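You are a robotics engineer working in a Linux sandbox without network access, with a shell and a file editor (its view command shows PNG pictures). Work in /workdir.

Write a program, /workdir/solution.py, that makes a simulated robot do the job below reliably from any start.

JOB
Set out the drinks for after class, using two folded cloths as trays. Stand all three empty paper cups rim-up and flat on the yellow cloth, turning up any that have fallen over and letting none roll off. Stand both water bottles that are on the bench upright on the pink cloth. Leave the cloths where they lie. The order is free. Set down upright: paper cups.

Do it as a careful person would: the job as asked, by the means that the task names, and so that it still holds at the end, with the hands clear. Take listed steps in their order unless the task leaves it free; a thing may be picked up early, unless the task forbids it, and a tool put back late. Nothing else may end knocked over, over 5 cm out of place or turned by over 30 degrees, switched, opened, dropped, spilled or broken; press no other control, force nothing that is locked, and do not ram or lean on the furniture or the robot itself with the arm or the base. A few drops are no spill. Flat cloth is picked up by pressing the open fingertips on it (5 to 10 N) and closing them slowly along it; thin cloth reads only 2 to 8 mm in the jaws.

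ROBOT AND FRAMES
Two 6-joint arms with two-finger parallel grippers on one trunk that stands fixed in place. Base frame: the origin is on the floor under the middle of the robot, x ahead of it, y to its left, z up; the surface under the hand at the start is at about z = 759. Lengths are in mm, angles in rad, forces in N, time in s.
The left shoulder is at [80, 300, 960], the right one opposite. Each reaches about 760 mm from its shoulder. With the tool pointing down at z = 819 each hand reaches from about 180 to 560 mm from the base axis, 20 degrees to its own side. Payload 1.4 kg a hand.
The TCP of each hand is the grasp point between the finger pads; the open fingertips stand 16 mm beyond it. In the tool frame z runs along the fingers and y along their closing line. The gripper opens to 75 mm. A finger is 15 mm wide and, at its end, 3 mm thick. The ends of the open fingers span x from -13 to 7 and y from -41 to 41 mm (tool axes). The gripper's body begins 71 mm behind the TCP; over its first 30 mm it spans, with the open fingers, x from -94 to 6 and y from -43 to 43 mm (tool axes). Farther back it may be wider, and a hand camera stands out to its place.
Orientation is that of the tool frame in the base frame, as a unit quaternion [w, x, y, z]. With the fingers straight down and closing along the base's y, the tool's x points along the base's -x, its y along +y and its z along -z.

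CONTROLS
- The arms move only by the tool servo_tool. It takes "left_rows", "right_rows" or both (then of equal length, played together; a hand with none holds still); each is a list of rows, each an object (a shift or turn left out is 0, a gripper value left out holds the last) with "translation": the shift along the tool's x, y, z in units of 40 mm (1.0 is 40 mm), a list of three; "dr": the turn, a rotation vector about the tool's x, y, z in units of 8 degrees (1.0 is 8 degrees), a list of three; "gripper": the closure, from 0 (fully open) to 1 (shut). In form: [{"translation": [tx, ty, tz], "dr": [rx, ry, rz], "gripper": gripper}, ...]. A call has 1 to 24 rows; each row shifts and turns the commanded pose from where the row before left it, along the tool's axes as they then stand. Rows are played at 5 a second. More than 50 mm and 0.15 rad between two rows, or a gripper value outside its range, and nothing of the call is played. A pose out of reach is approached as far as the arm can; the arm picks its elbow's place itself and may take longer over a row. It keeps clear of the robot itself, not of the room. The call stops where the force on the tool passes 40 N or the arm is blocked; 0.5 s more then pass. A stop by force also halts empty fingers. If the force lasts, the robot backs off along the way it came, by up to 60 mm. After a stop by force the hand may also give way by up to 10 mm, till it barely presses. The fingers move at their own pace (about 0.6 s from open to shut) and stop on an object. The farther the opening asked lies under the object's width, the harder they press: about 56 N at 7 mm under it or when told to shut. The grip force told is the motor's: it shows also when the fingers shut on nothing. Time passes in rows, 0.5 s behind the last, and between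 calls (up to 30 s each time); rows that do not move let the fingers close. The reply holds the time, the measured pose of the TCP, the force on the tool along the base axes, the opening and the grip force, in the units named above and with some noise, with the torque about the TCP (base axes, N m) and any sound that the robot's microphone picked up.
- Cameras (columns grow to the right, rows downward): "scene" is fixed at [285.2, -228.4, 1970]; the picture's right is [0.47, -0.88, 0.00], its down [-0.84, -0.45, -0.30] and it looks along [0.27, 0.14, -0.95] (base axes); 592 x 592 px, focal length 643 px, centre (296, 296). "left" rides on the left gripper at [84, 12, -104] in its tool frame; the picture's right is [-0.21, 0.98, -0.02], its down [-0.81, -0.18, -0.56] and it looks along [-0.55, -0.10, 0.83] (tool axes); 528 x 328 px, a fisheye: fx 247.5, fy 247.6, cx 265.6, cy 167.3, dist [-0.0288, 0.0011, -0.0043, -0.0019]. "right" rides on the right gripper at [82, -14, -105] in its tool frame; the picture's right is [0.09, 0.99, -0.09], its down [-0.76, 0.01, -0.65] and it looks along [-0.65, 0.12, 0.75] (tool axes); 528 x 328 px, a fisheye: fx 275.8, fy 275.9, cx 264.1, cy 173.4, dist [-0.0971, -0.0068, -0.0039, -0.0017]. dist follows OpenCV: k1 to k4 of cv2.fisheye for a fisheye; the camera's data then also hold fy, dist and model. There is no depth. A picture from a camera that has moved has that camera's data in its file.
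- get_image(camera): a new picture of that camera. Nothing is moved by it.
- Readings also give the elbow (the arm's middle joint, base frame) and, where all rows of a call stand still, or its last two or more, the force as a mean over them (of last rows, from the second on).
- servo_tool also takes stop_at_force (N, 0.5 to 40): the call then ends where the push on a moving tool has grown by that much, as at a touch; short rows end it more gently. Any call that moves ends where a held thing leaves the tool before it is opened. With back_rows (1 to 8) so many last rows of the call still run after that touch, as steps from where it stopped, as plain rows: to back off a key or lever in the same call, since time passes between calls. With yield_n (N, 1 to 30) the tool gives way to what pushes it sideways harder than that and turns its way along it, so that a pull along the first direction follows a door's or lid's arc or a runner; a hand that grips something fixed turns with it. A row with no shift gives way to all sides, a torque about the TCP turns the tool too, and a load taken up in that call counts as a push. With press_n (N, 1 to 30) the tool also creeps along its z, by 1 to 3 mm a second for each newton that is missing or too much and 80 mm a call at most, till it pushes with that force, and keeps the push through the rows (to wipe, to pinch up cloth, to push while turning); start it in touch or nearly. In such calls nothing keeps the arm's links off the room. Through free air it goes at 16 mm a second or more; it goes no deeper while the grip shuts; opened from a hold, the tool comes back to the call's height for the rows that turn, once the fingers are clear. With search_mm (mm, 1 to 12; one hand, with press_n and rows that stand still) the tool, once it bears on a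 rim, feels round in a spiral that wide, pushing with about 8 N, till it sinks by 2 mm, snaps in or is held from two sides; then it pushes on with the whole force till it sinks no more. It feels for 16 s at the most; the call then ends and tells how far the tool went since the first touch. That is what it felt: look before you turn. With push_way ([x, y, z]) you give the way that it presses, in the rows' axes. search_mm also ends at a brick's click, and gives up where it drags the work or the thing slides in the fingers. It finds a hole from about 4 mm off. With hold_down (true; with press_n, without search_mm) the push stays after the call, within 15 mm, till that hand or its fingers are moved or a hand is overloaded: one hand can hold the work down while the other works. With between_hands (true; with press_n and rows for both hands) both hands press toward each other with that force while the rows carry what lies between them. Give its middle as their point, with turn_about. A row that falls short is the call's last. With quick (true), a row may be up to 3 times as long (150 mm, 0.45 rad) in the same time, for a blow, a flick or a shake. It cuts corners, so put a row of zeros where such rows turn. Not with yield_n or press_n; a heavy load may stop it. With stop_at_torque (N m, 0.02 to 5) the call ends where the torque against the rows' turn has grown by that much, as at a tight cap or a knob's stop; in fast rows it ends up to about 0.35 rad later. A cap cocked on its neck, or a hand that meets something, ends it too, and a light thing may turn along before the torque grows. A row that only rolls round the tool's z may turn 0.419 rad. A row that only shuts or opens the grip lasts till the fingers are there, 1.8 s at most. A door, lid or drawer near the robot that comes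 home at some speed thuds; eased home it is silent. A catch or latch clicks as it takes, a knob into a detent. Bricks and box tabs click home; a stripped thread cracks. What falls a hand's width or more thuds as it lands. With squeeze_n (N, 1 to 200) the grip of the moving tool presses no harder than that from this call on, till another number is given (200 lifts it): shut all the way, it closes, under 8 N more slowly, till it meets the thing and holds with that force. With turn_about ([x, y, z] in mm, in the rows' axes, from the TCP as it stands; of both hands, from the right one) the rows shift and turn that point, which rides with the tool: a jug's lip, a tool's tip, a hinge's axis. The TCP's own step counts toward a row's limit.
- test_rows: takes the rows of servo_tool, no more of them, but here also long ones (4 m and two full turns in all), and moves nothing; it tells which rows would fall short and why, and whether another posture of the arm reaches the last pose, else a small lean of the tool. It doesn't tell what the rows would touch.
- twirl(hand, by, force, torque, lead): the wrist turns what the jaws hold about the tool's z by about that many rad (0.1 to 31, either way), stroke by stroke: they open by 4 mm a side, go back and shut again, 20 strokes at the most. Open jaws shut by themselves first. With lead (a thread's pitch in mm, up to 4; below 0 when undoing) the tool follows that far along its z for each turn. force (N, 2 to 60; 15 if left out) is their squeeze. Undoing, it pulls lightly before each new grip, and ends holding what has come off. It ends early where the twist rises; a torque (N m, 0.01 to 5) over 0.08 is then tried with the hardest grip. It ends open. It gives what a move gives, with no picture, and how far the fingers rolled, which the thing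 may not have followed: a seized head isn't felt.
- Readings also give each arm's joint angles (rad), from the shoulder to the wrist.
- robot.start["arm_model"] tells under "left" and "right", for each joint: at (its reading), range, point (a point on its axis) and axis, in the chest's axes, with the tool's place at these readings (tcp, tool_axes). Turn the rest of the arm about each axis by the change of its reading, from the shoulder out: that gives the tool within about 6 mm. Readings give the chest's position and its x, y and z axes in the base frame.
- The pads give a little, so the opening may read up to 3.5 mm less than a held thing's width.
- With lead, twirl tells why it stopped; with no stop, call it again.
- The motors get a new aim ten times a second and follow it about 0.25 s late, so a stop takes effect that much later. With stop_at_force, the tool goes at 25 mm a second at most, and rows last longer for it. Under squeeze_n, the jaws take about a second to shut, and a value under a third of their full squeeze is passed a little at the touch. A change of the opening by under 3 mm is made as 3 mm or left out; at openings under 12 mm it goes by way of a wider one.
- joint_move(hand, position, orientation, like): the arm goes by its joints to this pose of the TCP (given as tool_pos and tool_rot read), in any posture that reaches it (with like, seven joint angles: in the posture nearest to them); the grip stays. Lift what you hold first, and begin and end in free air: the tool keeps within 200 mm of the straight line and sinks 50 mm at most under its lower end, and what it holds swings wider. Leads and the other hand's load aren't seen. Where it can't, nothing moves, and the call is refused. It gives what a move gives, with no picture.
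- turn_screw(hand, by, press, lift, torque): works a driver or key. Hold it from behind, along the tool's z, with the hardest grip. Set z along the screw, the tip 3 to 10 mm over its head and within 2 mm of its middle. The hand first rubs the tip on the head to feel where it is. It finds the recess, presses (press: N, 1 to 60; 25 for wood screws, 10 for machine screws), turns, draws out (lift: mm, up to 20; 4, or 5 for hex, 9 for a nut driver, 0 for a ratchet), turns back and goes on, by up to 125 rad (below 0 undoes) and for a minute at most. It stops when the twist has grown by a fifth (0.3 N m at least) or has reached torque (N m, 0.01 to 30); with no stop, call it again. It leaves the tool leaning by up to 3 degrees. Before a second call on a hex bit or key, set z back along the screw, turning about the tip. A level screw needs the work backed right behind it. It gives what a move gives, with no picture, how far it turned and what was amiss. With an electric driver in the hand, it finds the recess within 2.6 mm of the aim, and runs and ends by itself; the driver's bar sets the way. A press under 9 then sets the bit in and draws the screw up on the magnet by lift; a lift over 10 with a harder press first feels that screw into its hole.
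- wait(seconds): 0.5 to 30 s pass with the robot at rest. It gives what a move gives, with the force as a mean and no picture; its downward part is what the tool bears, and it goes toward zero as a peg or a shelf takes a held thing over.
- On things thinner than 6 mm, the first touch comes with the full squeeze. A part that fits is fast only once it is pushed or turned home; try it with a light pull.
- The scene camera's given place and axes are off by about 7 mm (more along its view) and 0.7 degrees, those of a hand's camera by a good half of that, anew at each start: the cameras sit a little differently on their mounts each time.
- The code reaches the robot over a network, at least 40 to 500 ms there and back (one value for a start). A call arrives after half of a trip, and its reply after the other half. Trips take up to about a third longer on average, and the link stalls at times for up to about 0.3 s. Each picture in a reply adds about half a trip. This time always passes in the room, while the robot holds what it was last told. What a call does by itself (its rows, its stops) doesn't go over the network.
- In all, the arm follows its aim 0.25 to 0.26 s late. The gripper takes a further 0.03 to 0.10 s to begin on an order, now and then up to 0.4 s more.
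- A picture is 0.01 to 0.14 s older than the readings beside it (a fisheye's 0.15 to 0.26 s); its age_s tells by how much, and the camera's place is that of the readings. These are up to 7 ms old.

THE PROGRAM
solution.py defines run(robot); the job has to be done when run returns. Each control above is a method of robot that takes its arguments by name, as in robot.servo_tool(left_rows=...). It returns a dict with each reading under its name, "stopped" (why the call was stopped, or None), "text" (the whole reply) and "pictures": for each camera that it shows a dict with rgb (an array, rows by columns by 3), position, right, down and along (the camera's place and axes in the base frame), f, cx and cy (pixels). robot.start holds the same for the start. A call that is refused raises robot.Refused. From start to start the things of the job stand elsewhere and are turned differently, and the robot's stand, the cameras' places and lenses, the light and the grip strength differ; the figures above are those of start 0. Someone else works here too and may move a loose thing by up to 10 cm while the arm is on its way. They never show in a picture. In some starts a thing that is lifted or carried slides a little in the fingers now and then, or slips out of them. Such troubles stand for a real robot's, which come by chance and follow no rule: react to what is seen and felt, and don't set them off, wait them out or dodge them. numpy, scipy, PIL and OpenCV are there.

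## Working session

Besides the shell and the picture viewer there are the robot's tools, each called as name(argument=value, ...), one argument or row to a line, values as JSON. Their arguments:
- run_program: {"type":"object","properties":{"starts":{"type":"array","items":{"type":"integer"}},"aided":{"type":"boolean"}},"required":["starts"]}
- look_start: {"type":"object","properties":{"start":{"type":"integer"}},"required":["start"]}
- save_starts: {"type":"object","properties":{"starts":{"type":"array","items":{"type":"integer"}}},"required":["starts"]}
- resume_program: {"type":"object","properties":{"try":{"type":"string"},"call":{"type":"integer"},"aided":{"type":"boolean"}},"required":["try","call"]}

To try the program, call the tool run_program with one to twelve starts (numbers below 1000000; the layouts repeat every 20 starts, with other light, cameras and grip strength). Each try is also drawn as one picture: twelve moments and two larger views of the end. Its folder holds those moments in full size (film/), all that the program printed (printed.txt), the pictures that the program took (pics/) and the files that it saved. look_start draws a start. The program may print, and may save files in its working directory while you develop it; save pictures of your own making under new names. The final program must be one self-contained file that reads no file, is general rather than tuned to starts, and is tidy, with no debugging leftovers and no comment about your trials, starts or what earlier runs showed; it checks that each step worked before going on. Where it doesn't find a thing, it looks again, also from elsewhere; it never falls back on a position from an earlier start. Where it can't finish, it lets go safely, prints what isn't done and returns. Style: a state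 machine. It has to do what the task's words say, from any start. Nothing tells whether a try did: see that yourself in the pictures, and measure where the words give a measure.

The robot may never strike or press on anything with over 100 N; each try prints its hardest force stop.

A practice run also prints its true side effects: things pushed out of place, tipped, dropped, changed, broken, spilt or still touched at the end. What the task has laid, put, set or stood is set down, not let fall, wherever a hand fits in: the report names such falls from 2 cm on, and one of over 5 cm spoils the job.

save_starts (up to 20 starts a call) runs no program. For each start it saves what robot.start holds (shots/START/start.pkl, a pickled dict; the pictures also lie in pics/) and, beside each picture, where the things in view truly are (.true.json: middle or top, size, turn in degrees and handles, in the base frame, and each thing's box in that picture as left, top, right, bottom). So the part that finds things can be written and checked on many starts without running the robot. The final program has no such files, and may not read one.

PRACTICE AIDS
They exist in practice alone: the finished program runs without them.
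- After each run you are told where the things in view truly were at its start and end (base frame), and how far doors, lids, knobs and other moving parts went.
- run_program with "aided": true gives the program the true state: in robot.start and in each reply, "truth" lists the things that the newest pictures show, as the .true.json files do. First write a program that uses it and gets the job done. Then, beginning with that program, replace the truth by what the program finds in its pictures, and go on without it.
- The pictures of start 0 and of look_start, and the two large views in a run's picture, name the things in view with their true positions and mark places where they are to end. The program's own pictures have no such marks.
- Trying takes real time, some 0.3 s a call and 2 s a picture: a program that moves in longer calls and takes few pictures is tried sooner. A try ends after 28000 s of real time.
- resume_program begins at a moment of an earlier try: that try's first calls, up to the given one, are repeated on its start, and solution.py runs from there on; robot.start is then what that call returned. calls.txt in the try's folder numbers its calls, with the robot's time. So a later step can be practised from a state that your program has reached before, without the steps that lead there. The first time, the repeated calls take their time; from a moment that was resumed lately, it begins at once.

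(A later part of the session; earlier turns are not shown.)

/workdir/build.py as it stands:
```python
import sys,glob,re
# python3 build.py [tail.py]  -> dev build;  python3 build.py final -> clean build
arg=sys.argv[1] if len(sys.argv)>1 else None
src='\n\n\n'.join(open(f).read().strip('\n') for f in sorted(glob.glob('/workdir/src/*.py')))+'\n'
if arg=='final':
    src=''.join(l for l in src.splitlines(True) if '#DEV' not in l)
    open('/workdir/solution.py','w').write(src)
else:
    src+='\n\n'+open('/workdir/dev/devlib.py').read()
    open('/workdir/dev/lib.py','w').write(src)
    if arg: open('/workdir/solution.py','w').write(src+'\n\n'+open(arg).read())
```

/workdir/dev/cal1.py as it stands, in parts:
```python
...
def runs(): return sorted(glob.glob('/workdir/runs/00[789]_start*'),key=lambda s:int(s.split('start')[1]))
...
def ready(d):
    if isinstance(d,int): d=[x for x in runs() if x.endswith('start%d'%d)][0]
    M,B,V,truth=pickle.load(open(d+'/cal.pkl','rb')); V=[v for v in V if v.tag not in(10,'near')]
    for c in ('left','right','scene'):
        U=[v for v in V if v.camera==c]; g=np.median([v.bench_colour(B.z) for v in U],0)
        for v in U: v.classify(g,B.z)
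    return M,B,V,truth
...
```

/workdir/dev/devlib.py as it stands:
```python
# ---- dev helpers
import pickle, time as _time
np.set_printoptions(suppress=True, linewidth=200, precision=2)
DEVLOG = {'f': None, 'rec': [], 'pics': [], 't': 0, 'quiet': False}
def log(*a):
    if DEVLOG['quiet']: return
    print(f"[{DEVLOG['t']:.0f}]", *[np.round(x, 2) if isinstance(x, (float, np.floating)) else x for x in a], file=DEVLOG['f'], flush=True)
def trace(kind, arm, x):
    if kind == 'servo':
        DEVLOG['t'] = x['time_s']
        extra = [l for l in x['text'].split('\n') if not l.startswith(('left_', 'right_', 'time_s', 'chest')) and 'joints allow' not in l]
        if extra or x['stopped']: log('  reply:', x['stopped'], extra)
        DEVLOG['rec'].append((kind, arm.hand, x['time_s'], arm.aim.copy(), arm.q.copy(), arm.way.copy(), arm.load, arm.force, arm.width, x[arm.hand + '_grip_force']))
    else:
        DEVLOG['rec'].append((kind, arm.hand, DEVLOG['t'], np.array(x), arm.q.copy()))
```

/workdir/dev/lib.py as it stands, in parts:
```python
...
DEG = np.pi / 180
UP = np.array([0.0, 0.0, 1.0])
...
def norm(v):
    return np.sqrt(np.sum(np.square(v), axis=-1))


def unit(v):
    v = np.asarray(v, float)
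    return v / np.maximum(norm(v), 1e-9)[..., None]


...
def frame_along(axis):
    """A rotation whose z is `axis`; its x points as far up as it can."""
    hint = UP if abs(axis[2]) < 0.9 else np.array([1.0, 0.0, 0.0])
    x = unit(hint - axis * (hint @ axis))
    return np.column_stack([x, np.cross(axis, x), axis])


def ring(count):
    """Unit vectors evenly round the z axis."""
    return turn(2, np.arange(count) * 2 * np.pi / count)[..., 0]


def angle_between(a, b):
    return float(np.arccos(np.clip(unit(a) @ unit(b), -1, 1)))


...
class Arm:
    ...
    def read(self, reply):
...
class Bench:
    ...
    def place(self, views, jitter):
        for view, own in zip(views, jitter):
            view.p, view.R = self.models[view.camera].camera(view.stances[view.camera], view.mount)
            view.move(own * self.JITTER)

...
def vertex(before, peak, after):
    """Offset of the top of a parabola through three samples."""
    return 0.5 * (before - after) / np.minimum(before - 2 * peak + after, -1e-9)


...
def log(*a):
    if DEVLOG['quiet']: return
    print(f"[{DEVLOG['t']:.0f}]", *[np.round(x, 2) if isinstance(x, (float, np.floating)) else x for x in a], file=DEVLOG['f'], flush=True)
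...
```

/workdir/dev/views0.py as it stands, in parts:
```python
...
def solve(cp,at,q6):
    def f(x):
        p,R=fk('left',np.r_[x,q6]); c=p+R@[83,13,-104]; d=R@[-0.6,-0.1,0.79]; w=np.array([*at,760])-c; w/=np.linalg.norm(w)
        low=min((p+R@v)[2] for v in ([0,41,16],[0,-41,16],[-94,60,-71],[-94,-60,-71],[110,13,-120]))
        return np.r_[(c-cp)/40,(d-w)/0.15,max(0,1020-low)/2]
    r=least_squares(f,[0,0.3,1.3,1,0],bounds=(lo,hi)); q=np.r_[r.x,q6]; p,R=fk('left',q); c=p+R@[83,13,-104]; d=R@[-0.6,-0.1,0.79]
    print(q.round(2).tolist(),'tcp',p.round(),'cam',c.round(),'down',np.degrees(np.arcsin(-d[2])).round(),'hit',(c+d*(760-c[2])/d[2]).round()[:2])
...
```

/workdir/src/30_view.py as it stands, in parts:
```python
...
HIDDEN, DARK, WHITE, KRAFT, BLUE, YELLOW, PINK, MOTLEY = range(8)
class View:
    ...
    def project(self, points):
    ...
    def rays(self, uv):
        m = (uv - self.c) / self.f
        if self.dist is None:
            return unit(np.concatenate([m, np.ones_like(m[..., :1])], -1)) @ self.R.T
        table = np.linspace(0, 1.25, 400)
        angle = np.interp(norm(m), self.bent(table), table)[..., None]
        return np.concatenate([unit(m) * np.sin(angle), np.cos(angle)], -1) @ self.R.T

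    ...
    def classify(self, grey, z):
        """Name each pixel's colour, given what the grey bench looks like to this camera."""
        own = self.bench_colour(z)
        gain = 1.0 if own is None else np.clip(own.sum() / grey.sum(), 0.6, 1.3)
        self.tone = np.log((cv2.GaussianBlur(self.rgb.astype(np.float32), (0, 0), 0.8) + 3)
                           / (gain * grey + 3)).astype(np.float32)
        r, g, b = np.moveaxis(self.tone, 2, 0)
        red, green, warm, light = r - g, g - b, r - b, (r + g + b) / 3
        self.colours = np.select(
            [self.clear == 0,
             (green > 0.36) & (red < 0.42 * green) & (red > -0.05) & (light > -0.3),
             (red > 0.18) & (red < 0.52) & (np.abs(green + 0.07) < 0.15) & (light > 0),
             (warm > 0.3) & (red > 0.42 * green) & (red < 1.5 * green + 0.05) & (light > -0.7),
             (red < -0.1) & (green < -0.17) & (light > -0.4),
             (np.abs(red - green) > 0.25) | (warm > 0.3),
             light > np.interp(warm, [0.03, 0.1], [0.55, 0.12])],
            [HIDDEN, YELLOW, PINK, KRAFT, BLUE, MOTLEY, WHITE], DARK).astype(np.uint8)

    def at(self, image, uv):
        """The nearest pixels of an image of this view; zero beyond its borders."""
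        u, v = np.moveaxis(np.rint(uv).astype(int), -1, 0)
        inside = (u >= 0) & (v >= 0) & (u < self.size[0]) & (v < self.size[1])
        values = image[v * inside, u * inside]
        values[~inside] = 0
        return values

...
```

View /workdir/my/a.png

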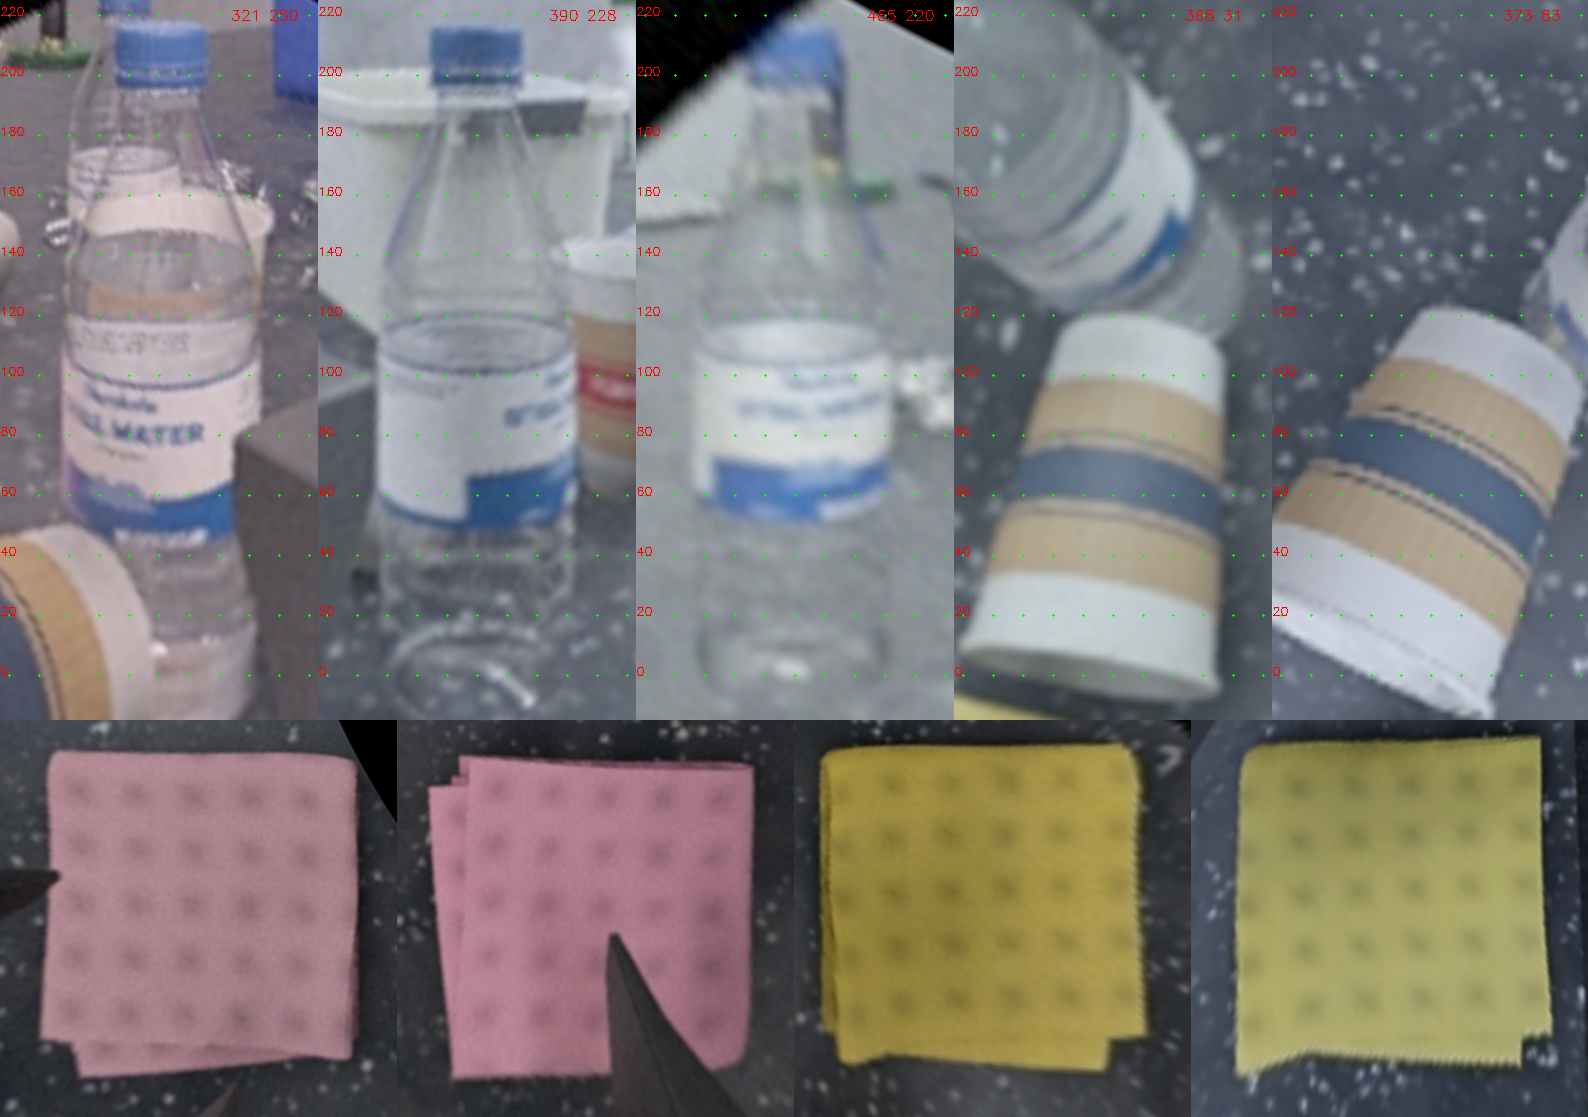

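```bash
cd /workdir && python3 - <<'E'
s=open('src/30_view.py').read()
s=s.replace('''        self.tone = np.log((cv2.GaussianBlur(self.rgb.astype(np.float32), (0, 0), 0.8) + 3)
                           / (gain * grey + 3)).astype(np.float32)
        r, g, b = np.moveaxis(self.tone, 2, 0)
        red, green, warm, light = r - g, g - b, r - b, (r + g + b) / 3
''','''        smooth = cv2.GaussianBlur(self.rgb.astype(np.float32), (0, 0), 0.8)
        r, g, b = np.moveaxis(np.log((smooth + 3) / (gain * grey + 3)), 2, 0)
        red, green, warm, light = r - g, g - b, r - b, (r + g + b) / 3
        self.tone = (np.dstack([0.6 + 0 * warm, warm - 0.12, red - green])
                     * np.exp(light)[..., None]).astype(np.float32)
''')
open('src/30_view.py','w').write(s)
E
cat > src/50_things.py <<'E'
# ------------------------------------------------------------------ things

def evidence(rest, **by_colour):
    """A table of how much each colour speaks for a surface."""
    names = dict(dark=DARK, white=WHITE, kraft=KRAFT, blue=BLUE, motley=MOTLEY)
    table = np.full(8, float(rest))
    table[HIDDEN] = 0.0
    for name, value in by_colour.items():
        table[names[name]] = value
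    return table


class Body:
    """A solid of revolution, from the middle of its foot along its axis."""

    def __init__(self, foot, axis, size):
        self.foot, self.axis, self.size = np.array(foot, float), unit(axis), np.array(size, float)
        self.heights, self.radii = self.profile(self.size)
        self.height = self.heights[-1]
        self.middle = self.foot + self.axis * self.height / 2
        self.tilt = angle_between(self.axis, UP)

    def moved(self, foot, axis):
        return type(self)(foot, axis, self.size)

    def carried(self, p, R):
        return self.moved(p + R @ self.foot, R @ self.axis)

    def radius(self, height):
        return np.interp(height, self.heights, self.radii)

    def lowest(self):
        return self.foot[2] + np.min(self.heights * self.axis[2] - self.radii * norm(self.axis[:2]))

    def resting(self, xy, axis, z):
        """The same thing with its middle over xy, touching height z."""
        body = self.moved(np.r_[xy, 0] - axis * self.height / 2, axis)
        return body.moved(body.foot + UP * (z - body.lowest()), axis)

    def lying_axes(self, count):
        return ring(count) * np.cos(self.taper) + UP * np.sin(self.taper)

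    def cylindrical(self, points):
        offset = points - self.foot
        height = offset @ self.axis
        return height, np.sqrt(np.maximum(np.sum(offset * offset, -1) - height * height, 0))

    def distance(self, points):
        height, out = self.cylindrical(points)
        side, end = out - self.radius(height), np.maximum(-height, height - self.height)
        return np.where((side > 0) & (end > 0), np.hypot(side, end), np.maximum(side, end))

    def shell(self, levels=5, count=12):
        """Points on rings round the outside."""
        heights = np.linspace(0, self.height, levels)[:, None, None]
        around = ring(count) @ frame_along(self.axis).T
        return (self.foot + heights * self.axis + self.radius(heights) * around).reshape(-1, 3)

    def likeness(self, views, shifts=np.zeros((1, 3))):
        """For each shift: how well the colours fit (up to 1), and how much of it is in sight."""
        around = ring(12) @ frame_along(self.axis).T
        points, normals, tables = [], [], []
        for height, radius, facing, table in self.skin():
            points.append(self.foot + height * self.axis + radius * around)
            normals.append(facing * self.axis + (facing == 0) * around)
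            tables += [table] * len(around)
        points, normals, tables = np.vstack(points), np.vstack(normals), np.array(tables)
        points, gained, seen = points + shifts[:, None], 0.0, 0.0
        for view in views:
            sight = view.p - points
            far = norm(sight)
            weight = (np.clip(3 * np.sum(sight * normals, -1) / far - 0.6, 0, 1)
                      * np.minimum(view.f[0] / far / 0.7, 1))
            colours = view.at(view.colours, view.project(points))
            gained += np.sum(weight * tables[np.arange(len(tables)), colours], -1)
            seen += np.sum(weight * tables.max(1) * (colours != HIDDEN), -1)
        full = 0.3 * tables.max(1).sum()
        return gained / (seen + 1e-6), seen / full

    def outline(self, view):
        """Edges to be seen: mark, direction from the axis, tangent, outward way and kind."""
        marks, sight = self.marks(self.size), view.p - self.foot
        level = sight @ self.axis
        toward = unit(sight - level * self.axis)
        across, far = np.cross(self.axis, toward), max(sight @ toward, 1e-6)
        around = ring(28) @ np.array([toward, across, self.axis])
        edges = []
        for mark, (role, kind) in enumerate(self.ROLES):
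            height, radius = marks[mark]
            grazing = (radius + np.tan(self.taper) * (level - height)) / far
            if role == "flank":
                for side in (-1, 1) if abs(grazing) < 0.97 else ():
                    out = grazing * toward + side * np.sqrt(1 - grazing ** 2) * across
                    edges.append((mark, out, self.axis + np.tan(self.taper) * out, out, kind))
                continue
            way = 1 if role in ("top", "band top") else -1
            if role.startswith("band"):
                shown = around @ toward > grazing + 0.35
            else:
                shown = (around @ toward > grazing) != (way * (level - height) > 0)
            for out, tangent in zip(around[shown], np.cross(self.axis, around[shown])):
                outward = way * self.axis + (0 if role.startswith("band") else out)
                edges.append((mark, out, tangent, outward, kind))
        return [np.array(column) for column in zip(*edges)]

    def edge_points(self, marks, outs):
        heights, radii = self.marks(self.size)[marks].T
        outs = unit(outs - np.outer(outs @ self.axis, self.axis))
        return self.foot + heights[:, None] * self.axis + radii[:, None] * outs

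    def find_edges(self, view, reach, others):
        """The planes through the camera on which edges are seen, near where they should be."""
        marks, outs, tangents, outward, kinds = self.outline(view)
        points = self.edge_points(marks, outs)
        uv, scale = view.project(points), view.f[0] / norm(points - view.p)
        along = unit(view.project(points + tangents) - uv)
        normal = along[:, ::-1] * [1, -1]
        normal *= np.sign(np.sum((view.project(points + outward) - uv) * normal, 1))[:, None]
        steps = np.linspace(-1, 1, 25)
        span = np.maximum(reach * scale, 2.5)
        line = uv[:, None] + (span[:, None] * steps)[..., None] * normal[:, None]
        half = (np.maximum(span / 12, 1.2)[:, None] * normal)[:, None]
        change = 0.0
        for aside, side in itertools.product((-2, 0, 2), (-1, 1)):
            spots = line + side * half + (aside * scale[:, None] * along)[:, None]
            change += side / 3 * cv2.remap(view.tone, spots.astype(np.float32), None,
                                           cv2.INTER_LINEAR)
        strength = np.where(kinds[:, None] == 0, norm(change), kinds[:, None] * change[..., 1])
        clear = view.at(view.clear, line) > 0
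        rows = np.arange(len(uv))
        best = np.argmax((clear * strength * np.exp(-0.7 * steps ** 2))[:, 1:-1], 1) + 1
        before, peak, after = (strength[rows, best + k] for k in (-1, 0, 1))
        offset = steps[best] + np.clip(vertex(before, peak, after), -1, 1) / 12
        found = uv + (span * offset)[:, None] * normal
        planes = unit(np.cross(view.rays(found), view.rays(found + along)))
        shown = clear[:, 9:16].all(1) & clear[rows, best - 1] & clear[rows, best + 1]
        ray = points[:, None] + unit(view.p - points)[:, None] * np.arange(10, 290, 18)[:, None]
        for other in others:
            shown &= other.distance(ray).min(1) > 2
        sureness = np.clip(peak / 0.2 - 0.3, 0, 1) * (peak >= 0.9 * np.maximum(before, after))
        columns = marks, outs, planes, planes @ view.p, sureness, np.hypot(0.7, 0.6 / scale)
        return [column[shown] for column in columns]

    def fitted(self, views, others=(), ground=None, resize=False, slack=(20.0, 0.3),
               reaches=(11, 6, 3.5)):
        """The thing moved onto the edges in the views, and the share of its edges that fit."""
        sideways = frame_along(self.axis)[:, :2]
        spread = np.r_[[slack[0]] * 3, [slack[1]] * 2, self.SIZE_SPREAD if resize else []]

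        def varied(x):
            x = x * spread
            axis = unit(self.axis + sideways @ x[3:5])
            return type(self)(self.middle + x[:3] - axis * self.height / 2, axis,
                              self.size + x[5:] if resize else self.size)

        def misses(x):
            body = varied(x)
            return np.r_[(np.sum(body.edge_points(marks, outs) * planes, 1) - levels) / blur,
                         0.0 if ground is None else 4 * (body.lowest() - ground)]

        x = np.zeros(len(spread))
        for reach in reaches:
            found = [varied(x).find_edges(view, reach, others) for view in views]
            marks, outs, planes, levels, sureness, blur = map(np.concatenate, zip(*found))
            if len(marks) < 8:
                return self, 0.0
            start, first = x, misses(x)
            J = np.column_stack([misses(x + step) - first for step in 1e-3 * np.eye(len(x))]) * 1e3
            for scale in np.geomspace(reach, reach / 2.5, 6):
                miss = first + J @ (x - start)
                weight = np.r_[sureness / (1 + (miss[:-1] / scale) ** 2) ** 2, 1] / 8
                x = x - np.linalg.solve(J.T * weight @ J + np.eye(len(x)), J.T @ (weight * miss) + x)
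        return varied(x), float(np.mean(sureness * (np.abs(miss[:-1]) < 1.6)))


class Cup(Body):
    """Size: height, radius at the foot and at the mouth, and the sleeve's ends as shares."""

    NAME, CLOTH, COUNT, WEIGHT = "cup", YELLOW, 3, 0.0
    SIZE, SIZE_SPREAD, LIP = (112, 30, 44, 0.2, 0.79), (10, 4, 4, 0.03, 0.03), 1.5
    ROLES = ([("foot", 0), ("top", 0), ("band foot", -1), ("band top", -1)]
             + [("flank", 0)] * 8)

    @property
    def taper(self):
        return np.arctan((self.size[2] - self.size[1]) / self.size[0])

    def profile(self, size):
        return np.array([0, size[0]]), np.array([size[1], size[2] + self.LIP])

    def wall(self, height):
        return self.size[1] + height * np.tan(self.taper)

    def marks(self, size):
        heights = size[0] * np.r_[0, 1, size[3:5], np.linspace(0.08, 0.9, 8)]
        return np.column_stack([heights, self.wall(heights) + self.LIP * (heights == size[0])])

    def skin(self):
        white, kraft = evidence(-0.6, white=1), evidence(-0.8, kraft=1.5, motley=0.3)
        inside = evidence(-0.6, white=0.5, dark=-0.4)
        bands = (0.1, white), (0.3, kraft), (0.69, kraft), (0.9, white)
        return ([(share * self.height, self.wall(share * self.height), 0, table)
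                 for share, table in bands]
                + [(self.height, 0.8 * self.size[2], 1, inside), (0, 0.7 * self.size[1], -1, inside)])

    def resting_axes(self):
        return [UP, -UP, *self.lying_axes(24)]


class Bottle(Body):
    """Size: height, and the radius of the cap."""

    NAME, CLOTH, COUNT, WEIGHT = "bottle", PINK, 2, 4.0
    SIZE, SIZE_SPREAD = (216, 15.7), (8, 1)
    ROLES = ([("top", 1), ("flank", 1), ("flank", 1), ("flank", 1)]
             + [("flank", 0)] * 4)
    taper = 0.0

    def profile(self, size):
        return (size[0] * np.array([0, 0.625, 0.86, 1]),
                size[1] * np.array([2.05, 2.05, 1, 1]))

    def marks(self, size):
        heights = size[0] * np.array([1, 0.985, 0.96, 0.935, 0.47, 0.42, 0.37, 0.32])
        return np.column_stack([heights, self.radius(heights)])

    def skin(self):
        cap, label = evidence(-1, blue=1), evidence(-0.3, white=0.6, blue=0.6)
        height, radius = self.size
        return [(height, 0.5 * radius, 1, cap), (0.96 * height, 0.8 * radius, 0, cap),
                (0.41 * height, 1.9 * radius, 0, label),
                (0.97 * height, 2.4 * radius, 1, evidence(0, blue=-1))]

    def resting_axes(self):
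        return [UP, *self.lying_axes(48)]


def colour_share(views, points, wanted, against):
    """How often points show a wanted colour, of the views that show it or one against it."""
    good, total = np.zeros(points.shape[:-1]), np.full(points.shape[:-1], 0.3)
    for view in views:
        colours = view.at(view.colours, view.project(points))
        weight = np.minimum(view.f[0] / norm(points - view.p), 1.0) ** 2
        good += weight * np.isin(colours, wanted)
        total += weight * np.isin(colours, wanted + against)
    return good / total


def level_grid(low, high, step, z):
    x, y = np.meshgrid(np.arange(low[0], high[0], step), np.arange(low[1], high[1], step))
    return np.dstack([x, y, np.full(x.shape, float(z))])


WORK_AREA = np.array([220.0, -680.0]), np.array([960.0, 680.0])


def find_bodies(model, views, ground, others=(), resize=False):
    """The things like `model` that the views show, the surest first.

    `ground` gives the height of what a thing would rest on at a place."""
    grid = level_grid(*WORK_AREA, 8.0, 0).reshape(-1, 3)
    grid[:, 2] = ground(grid)
    anything = [DARK, WHITE, KRAFT, BLUE, YELLOW, PINK, MOTLEY]
    guesses, spots = [], {}
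    for axis in model.resting_axes():
        body = model.resting(np.zeros(2), axis, 0)
        key = body.middle if isinstance(body, Cup) else body.foot + 0.96 * body.height * axis
        level = round(key[2])
        if level not in spots:
            share = colour_share(views, grid + level * UP,
                                 [KRAFT, MOTLEY] if isinstance(body, Cup) else [BLUE], anything)
            if isinstance(body, Cup):
                share *= colour_share(views, grid + level * UP, [KRAFT, MOTLEY, WHITE], anything) * 4
            spots[level] = grid[np.argsort(-share)[:min(500, np.sum(share > 0.3))]]
        shifts = spots[level] - key * [1, 1, 0]
        likeness, seen = body.likeness(views, shifts)
        guesses += [(score, body, shift)
                    for score, shift in zip(likeness * seen / (seen + 1), shifts) if score > 0.15]
    found, tried = [], []
    for score, body, shift in sorted(guesses, key=lambda guess: -guess[0]):
        if len(found) == model.COUNT or len(tried) > 8:
            break
        if (any(norm(body.middle + shift - middle) < 20 for middle in tried)
                or any(other.distance(body.middle + shift) < 22 for other in [*found, *others])):
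            continue
        body = body.moved(body.foot + shift, body.axis)
        tried.append(body.middle)
        body, share = body.fitted(views, [*found, *others], body.lowest(), resize)
        log('   guess', body.NAME, score, body.likeness(views), share, body.middle, body.tilt / DEG, body.size)  #DEV
        if share > 0.25 and body.likeness(views)[0][0] > 0.25:
            found.append(body)
    return found
E
cat > dev/det1.py <<'E'
import sys; sys.path.insert(0,'/workdir/dev')
from cal1 import *
for d in runs():
    if len(sys.argv)>1 and d.split('start')[1] not in sys.argv[1:]: continue
    M,B,V,truth=ready(d); t0=time.time(); g=lambda p:B.z
    print(d)
    bo=find_bodies(Bottle(UP,UP,Bottle.SIZE),V,g,(),True); cu=find_bodies(Cup(UP,UP,Cup.SIZE),V,g,bo,True)
    print(' %.1fs'%(time.time()-t0),[(t['centre'],t['tilt'],t['size']) for t in truth if t['name']=='paper cup'])
E
python3 build.py && python3 dev/det1.py 0 1 7 38
```

```text
/workdir/runs/007_start0
[0]    guess bottle 0.88 (array([0.92]), array([17.16])) 0.87 [600.23  49.45 867.07] 0.25 [214.9   15.81]
[0]    guess bottle 0.85 (array([0.9]), array([13.37])) 0.89 [ 648.39 -277.58  867.01] 0.18 [214.86  15.74]
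[0]    guess cup 0.78 (array([0.88]), array([7.88])) 0.85 [ 632.43 -396.56  799.39] 81.62 [108.23  32.33  46.7    0.2    0.79]
[0]    guess cup 0.57 (array([0.66]), array([13.9])) 0.89 [581.24 -20.85 816.78] 6.25 [107.53  32.29  47.04   0.2    0.8 ]
[0]    guess cup 0.37 (array([0.61]), array([11.86])) 0.94 [652.16 -93.17 814.22] 179.2 [107.91  47.95  31.86   0.2    0.81]
 2.4s [([582.0, -20.0, 816.0], 6, [96.0, 94.0, 109.0]), ([634.0, -396.0, 798.0], 82, [96.0, 94.0, 109.0]), ([653.0, -93.0, 813.0], 0, [96.0, 94.0, 109.0])]
/workdir/runs/008_start1
[0]    guess bottle 0.85 (array([0.89]), array([18.99])) 0.98 [ 680.76 -143.15  869.02] 0.09 [214.44  15.85]
[0]    guess bottle 0.73 (array([0.73]), array([13.97])) 0.97 [626.89 261.47 869.05] 0.14 [214.46  15.8 ]
[0]    guess cup 0.87 (array([0.94]), array([10.04])) 0.93 [544.61 320.22 801.42] 82.06 [115.51  32.14  46.18   0.2    0.79]
[0]    guess cup 0.85 (array([0.91]), array([14.08])) 0.91 [ 567.27 -120.67  801.25] 82.13 [115.64  31.97  46.06   0.2    0.79]
[0]    guess cup 0.79 (array([0.85]), array([14.32])) 0.89 [694.03  39.15 819.87] 0.42 [114.73  32.04  46.52   0.2    0.8 ]
 2.4s [([545.0, 320.0, 800.0], 82, [95.0, 93.0, 116.0]), ([567.0, -121.0, 800.0], 82, [95.0, 93.0, 116.0]), ([694.0, 39.0, 819.0], 0, [95.0, 93.0, 116.0])]
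/workdir/runs/008_start7
[0]    guess bottle 0.82 (array([0.95]), array([10.39])) 0.89 [ 711.79 -313.35  866.87] 0.39 [215.26  15.58]
[0]    guess bottle 0.8 (array([0.85]), array([17.34])) 0.95 [623.23   9.58 866.51] 0.11 [214.88  15.96]
[0]    guess cup 0.57 (array([0.72]), array([10.22])) 0.64 [ 741.47 -239.8   811.36] 0.31 [104.19  31.53  45.85   0.2    0.79]
[0]    guess cup 0.54 (array([0.81]), array([10.6])) 0.82 [ 614.58 -165.08  810.94] 0.46 [103.27  31.47  46.19   0.21   0.8 ]
[0]    guess cup 0.53 (array([0.56]), array([12.77])) 0.86 [ 678.46 -122.74  797.82] 81.76 [104.7   31.75  45.21   0.2    0.79]
 2.3s [([677.0, -124.0, 798.0], 82, [94.0, 92.0, 104.0]), ([741.0, -241.0, 812.0], 0, [94.0, 92.0, 104.0]), ([613.0, -166.0, 812.0], 0, [94.0, 92.0, 104.0])]
/workdir/runs/007_start38
[0]    guess bottle 0.92 (array([0.97]), array([17.76])) 0.95 [729.12  50.3  869.63] 0.11 [215.12  15.78]
[0]    guess bottle 0.63 (array([0.72]), array([14.48])) 0.94 [ 549.55 -257.57  869.37] 0.3 [214.4   15.83]
[0]    guess cup 0.87 (array([0.97]), array([8.8])) 0.91 [ 449.39 -370.49  800.29] 82.82 [120.36  31.02  44.54   0.2    0.79]
[0]    guess cup 0.73 (array([0.8]), array([10.28])) 0.95 [816.03  88.57 800.98] 83.23 [119.36  31.25  44.66   0.2    0.79]
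[0]    guess cup 0.6 (array([0.7]), array([10.68])) 0.91 [ 610.15 -187.98  822.12] 0.38 [119.22  31.01  45.05   0.2    0.8 ]
 2.3s [([817.0, 92.0, 799.0], 83, [92.0, 90.0, 120.0]), ([453.0, -370.0, 799.0], 83, [92.0, 90.0, 120.0]), ([613.0, -186.0, 821.0], 0, [92.0, 90.0, 120.0])]
```

```bash
cd /workdir && ls && wc -l src/*.py dev/*.py && cat build.py
```

```text
build.py
dev
my
pics
runs
shots
solution.py
src
start0
   290 src/10_kin.py
   157 src/20_arm.py
   132 src/30_view.py
   183 src/40_bench.py
   292 src/50_things.py
    80 dev/b.py
    38 dev/base0.py
    34 dev/cal1.py
    23 dev/cal2.py
    17 dev/cal3.py
    41 dev/cal4.py
    39 dev/cal5.py
    39 dev/col1.py
     8 dev/det1.py
    15 dev/devlib.py
    23 dev/fing.py
    43 dev/fit0.py
    39 dev/fit1.py
    14 dev/grip1.py
    41 dev/grip2.py
    42 dev/kin0.py
  1079 dev/lib.py
    84 dev/reg0.py
     6 dev/servo_rep.py
    34 dev/tail_grip.py
    29 dev/tail_survey.py
    29 dev/tail_sweep.py
    12 dev/views0.py
  2863 total
import sys,glob,re
# python3 build.py [tail.py]  -> dev build;  python3 build.py final -> clean build
arg=sys.argv[1] if len(sys.argv)>1 else None
src='\n\n\n'.join(open(f).read().strip('\n') for f in sorted(glob.glob('/workdir/src/*.py')))+'\n'
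if arg=='final':
    src=''.join(l for l in src.splitlines(True) if '#DEV' not in l)
    open('/workdir/solution.py','w').write(src)
else:
    src+='\n\n'+open('/workdir/dev/devlib.py').read()
    open('/workdir/dev/lib.py','w').write(src)
    if arg: open('/workdir/solution.py','w').write(src+'\n\n'+open(arg).read())
```

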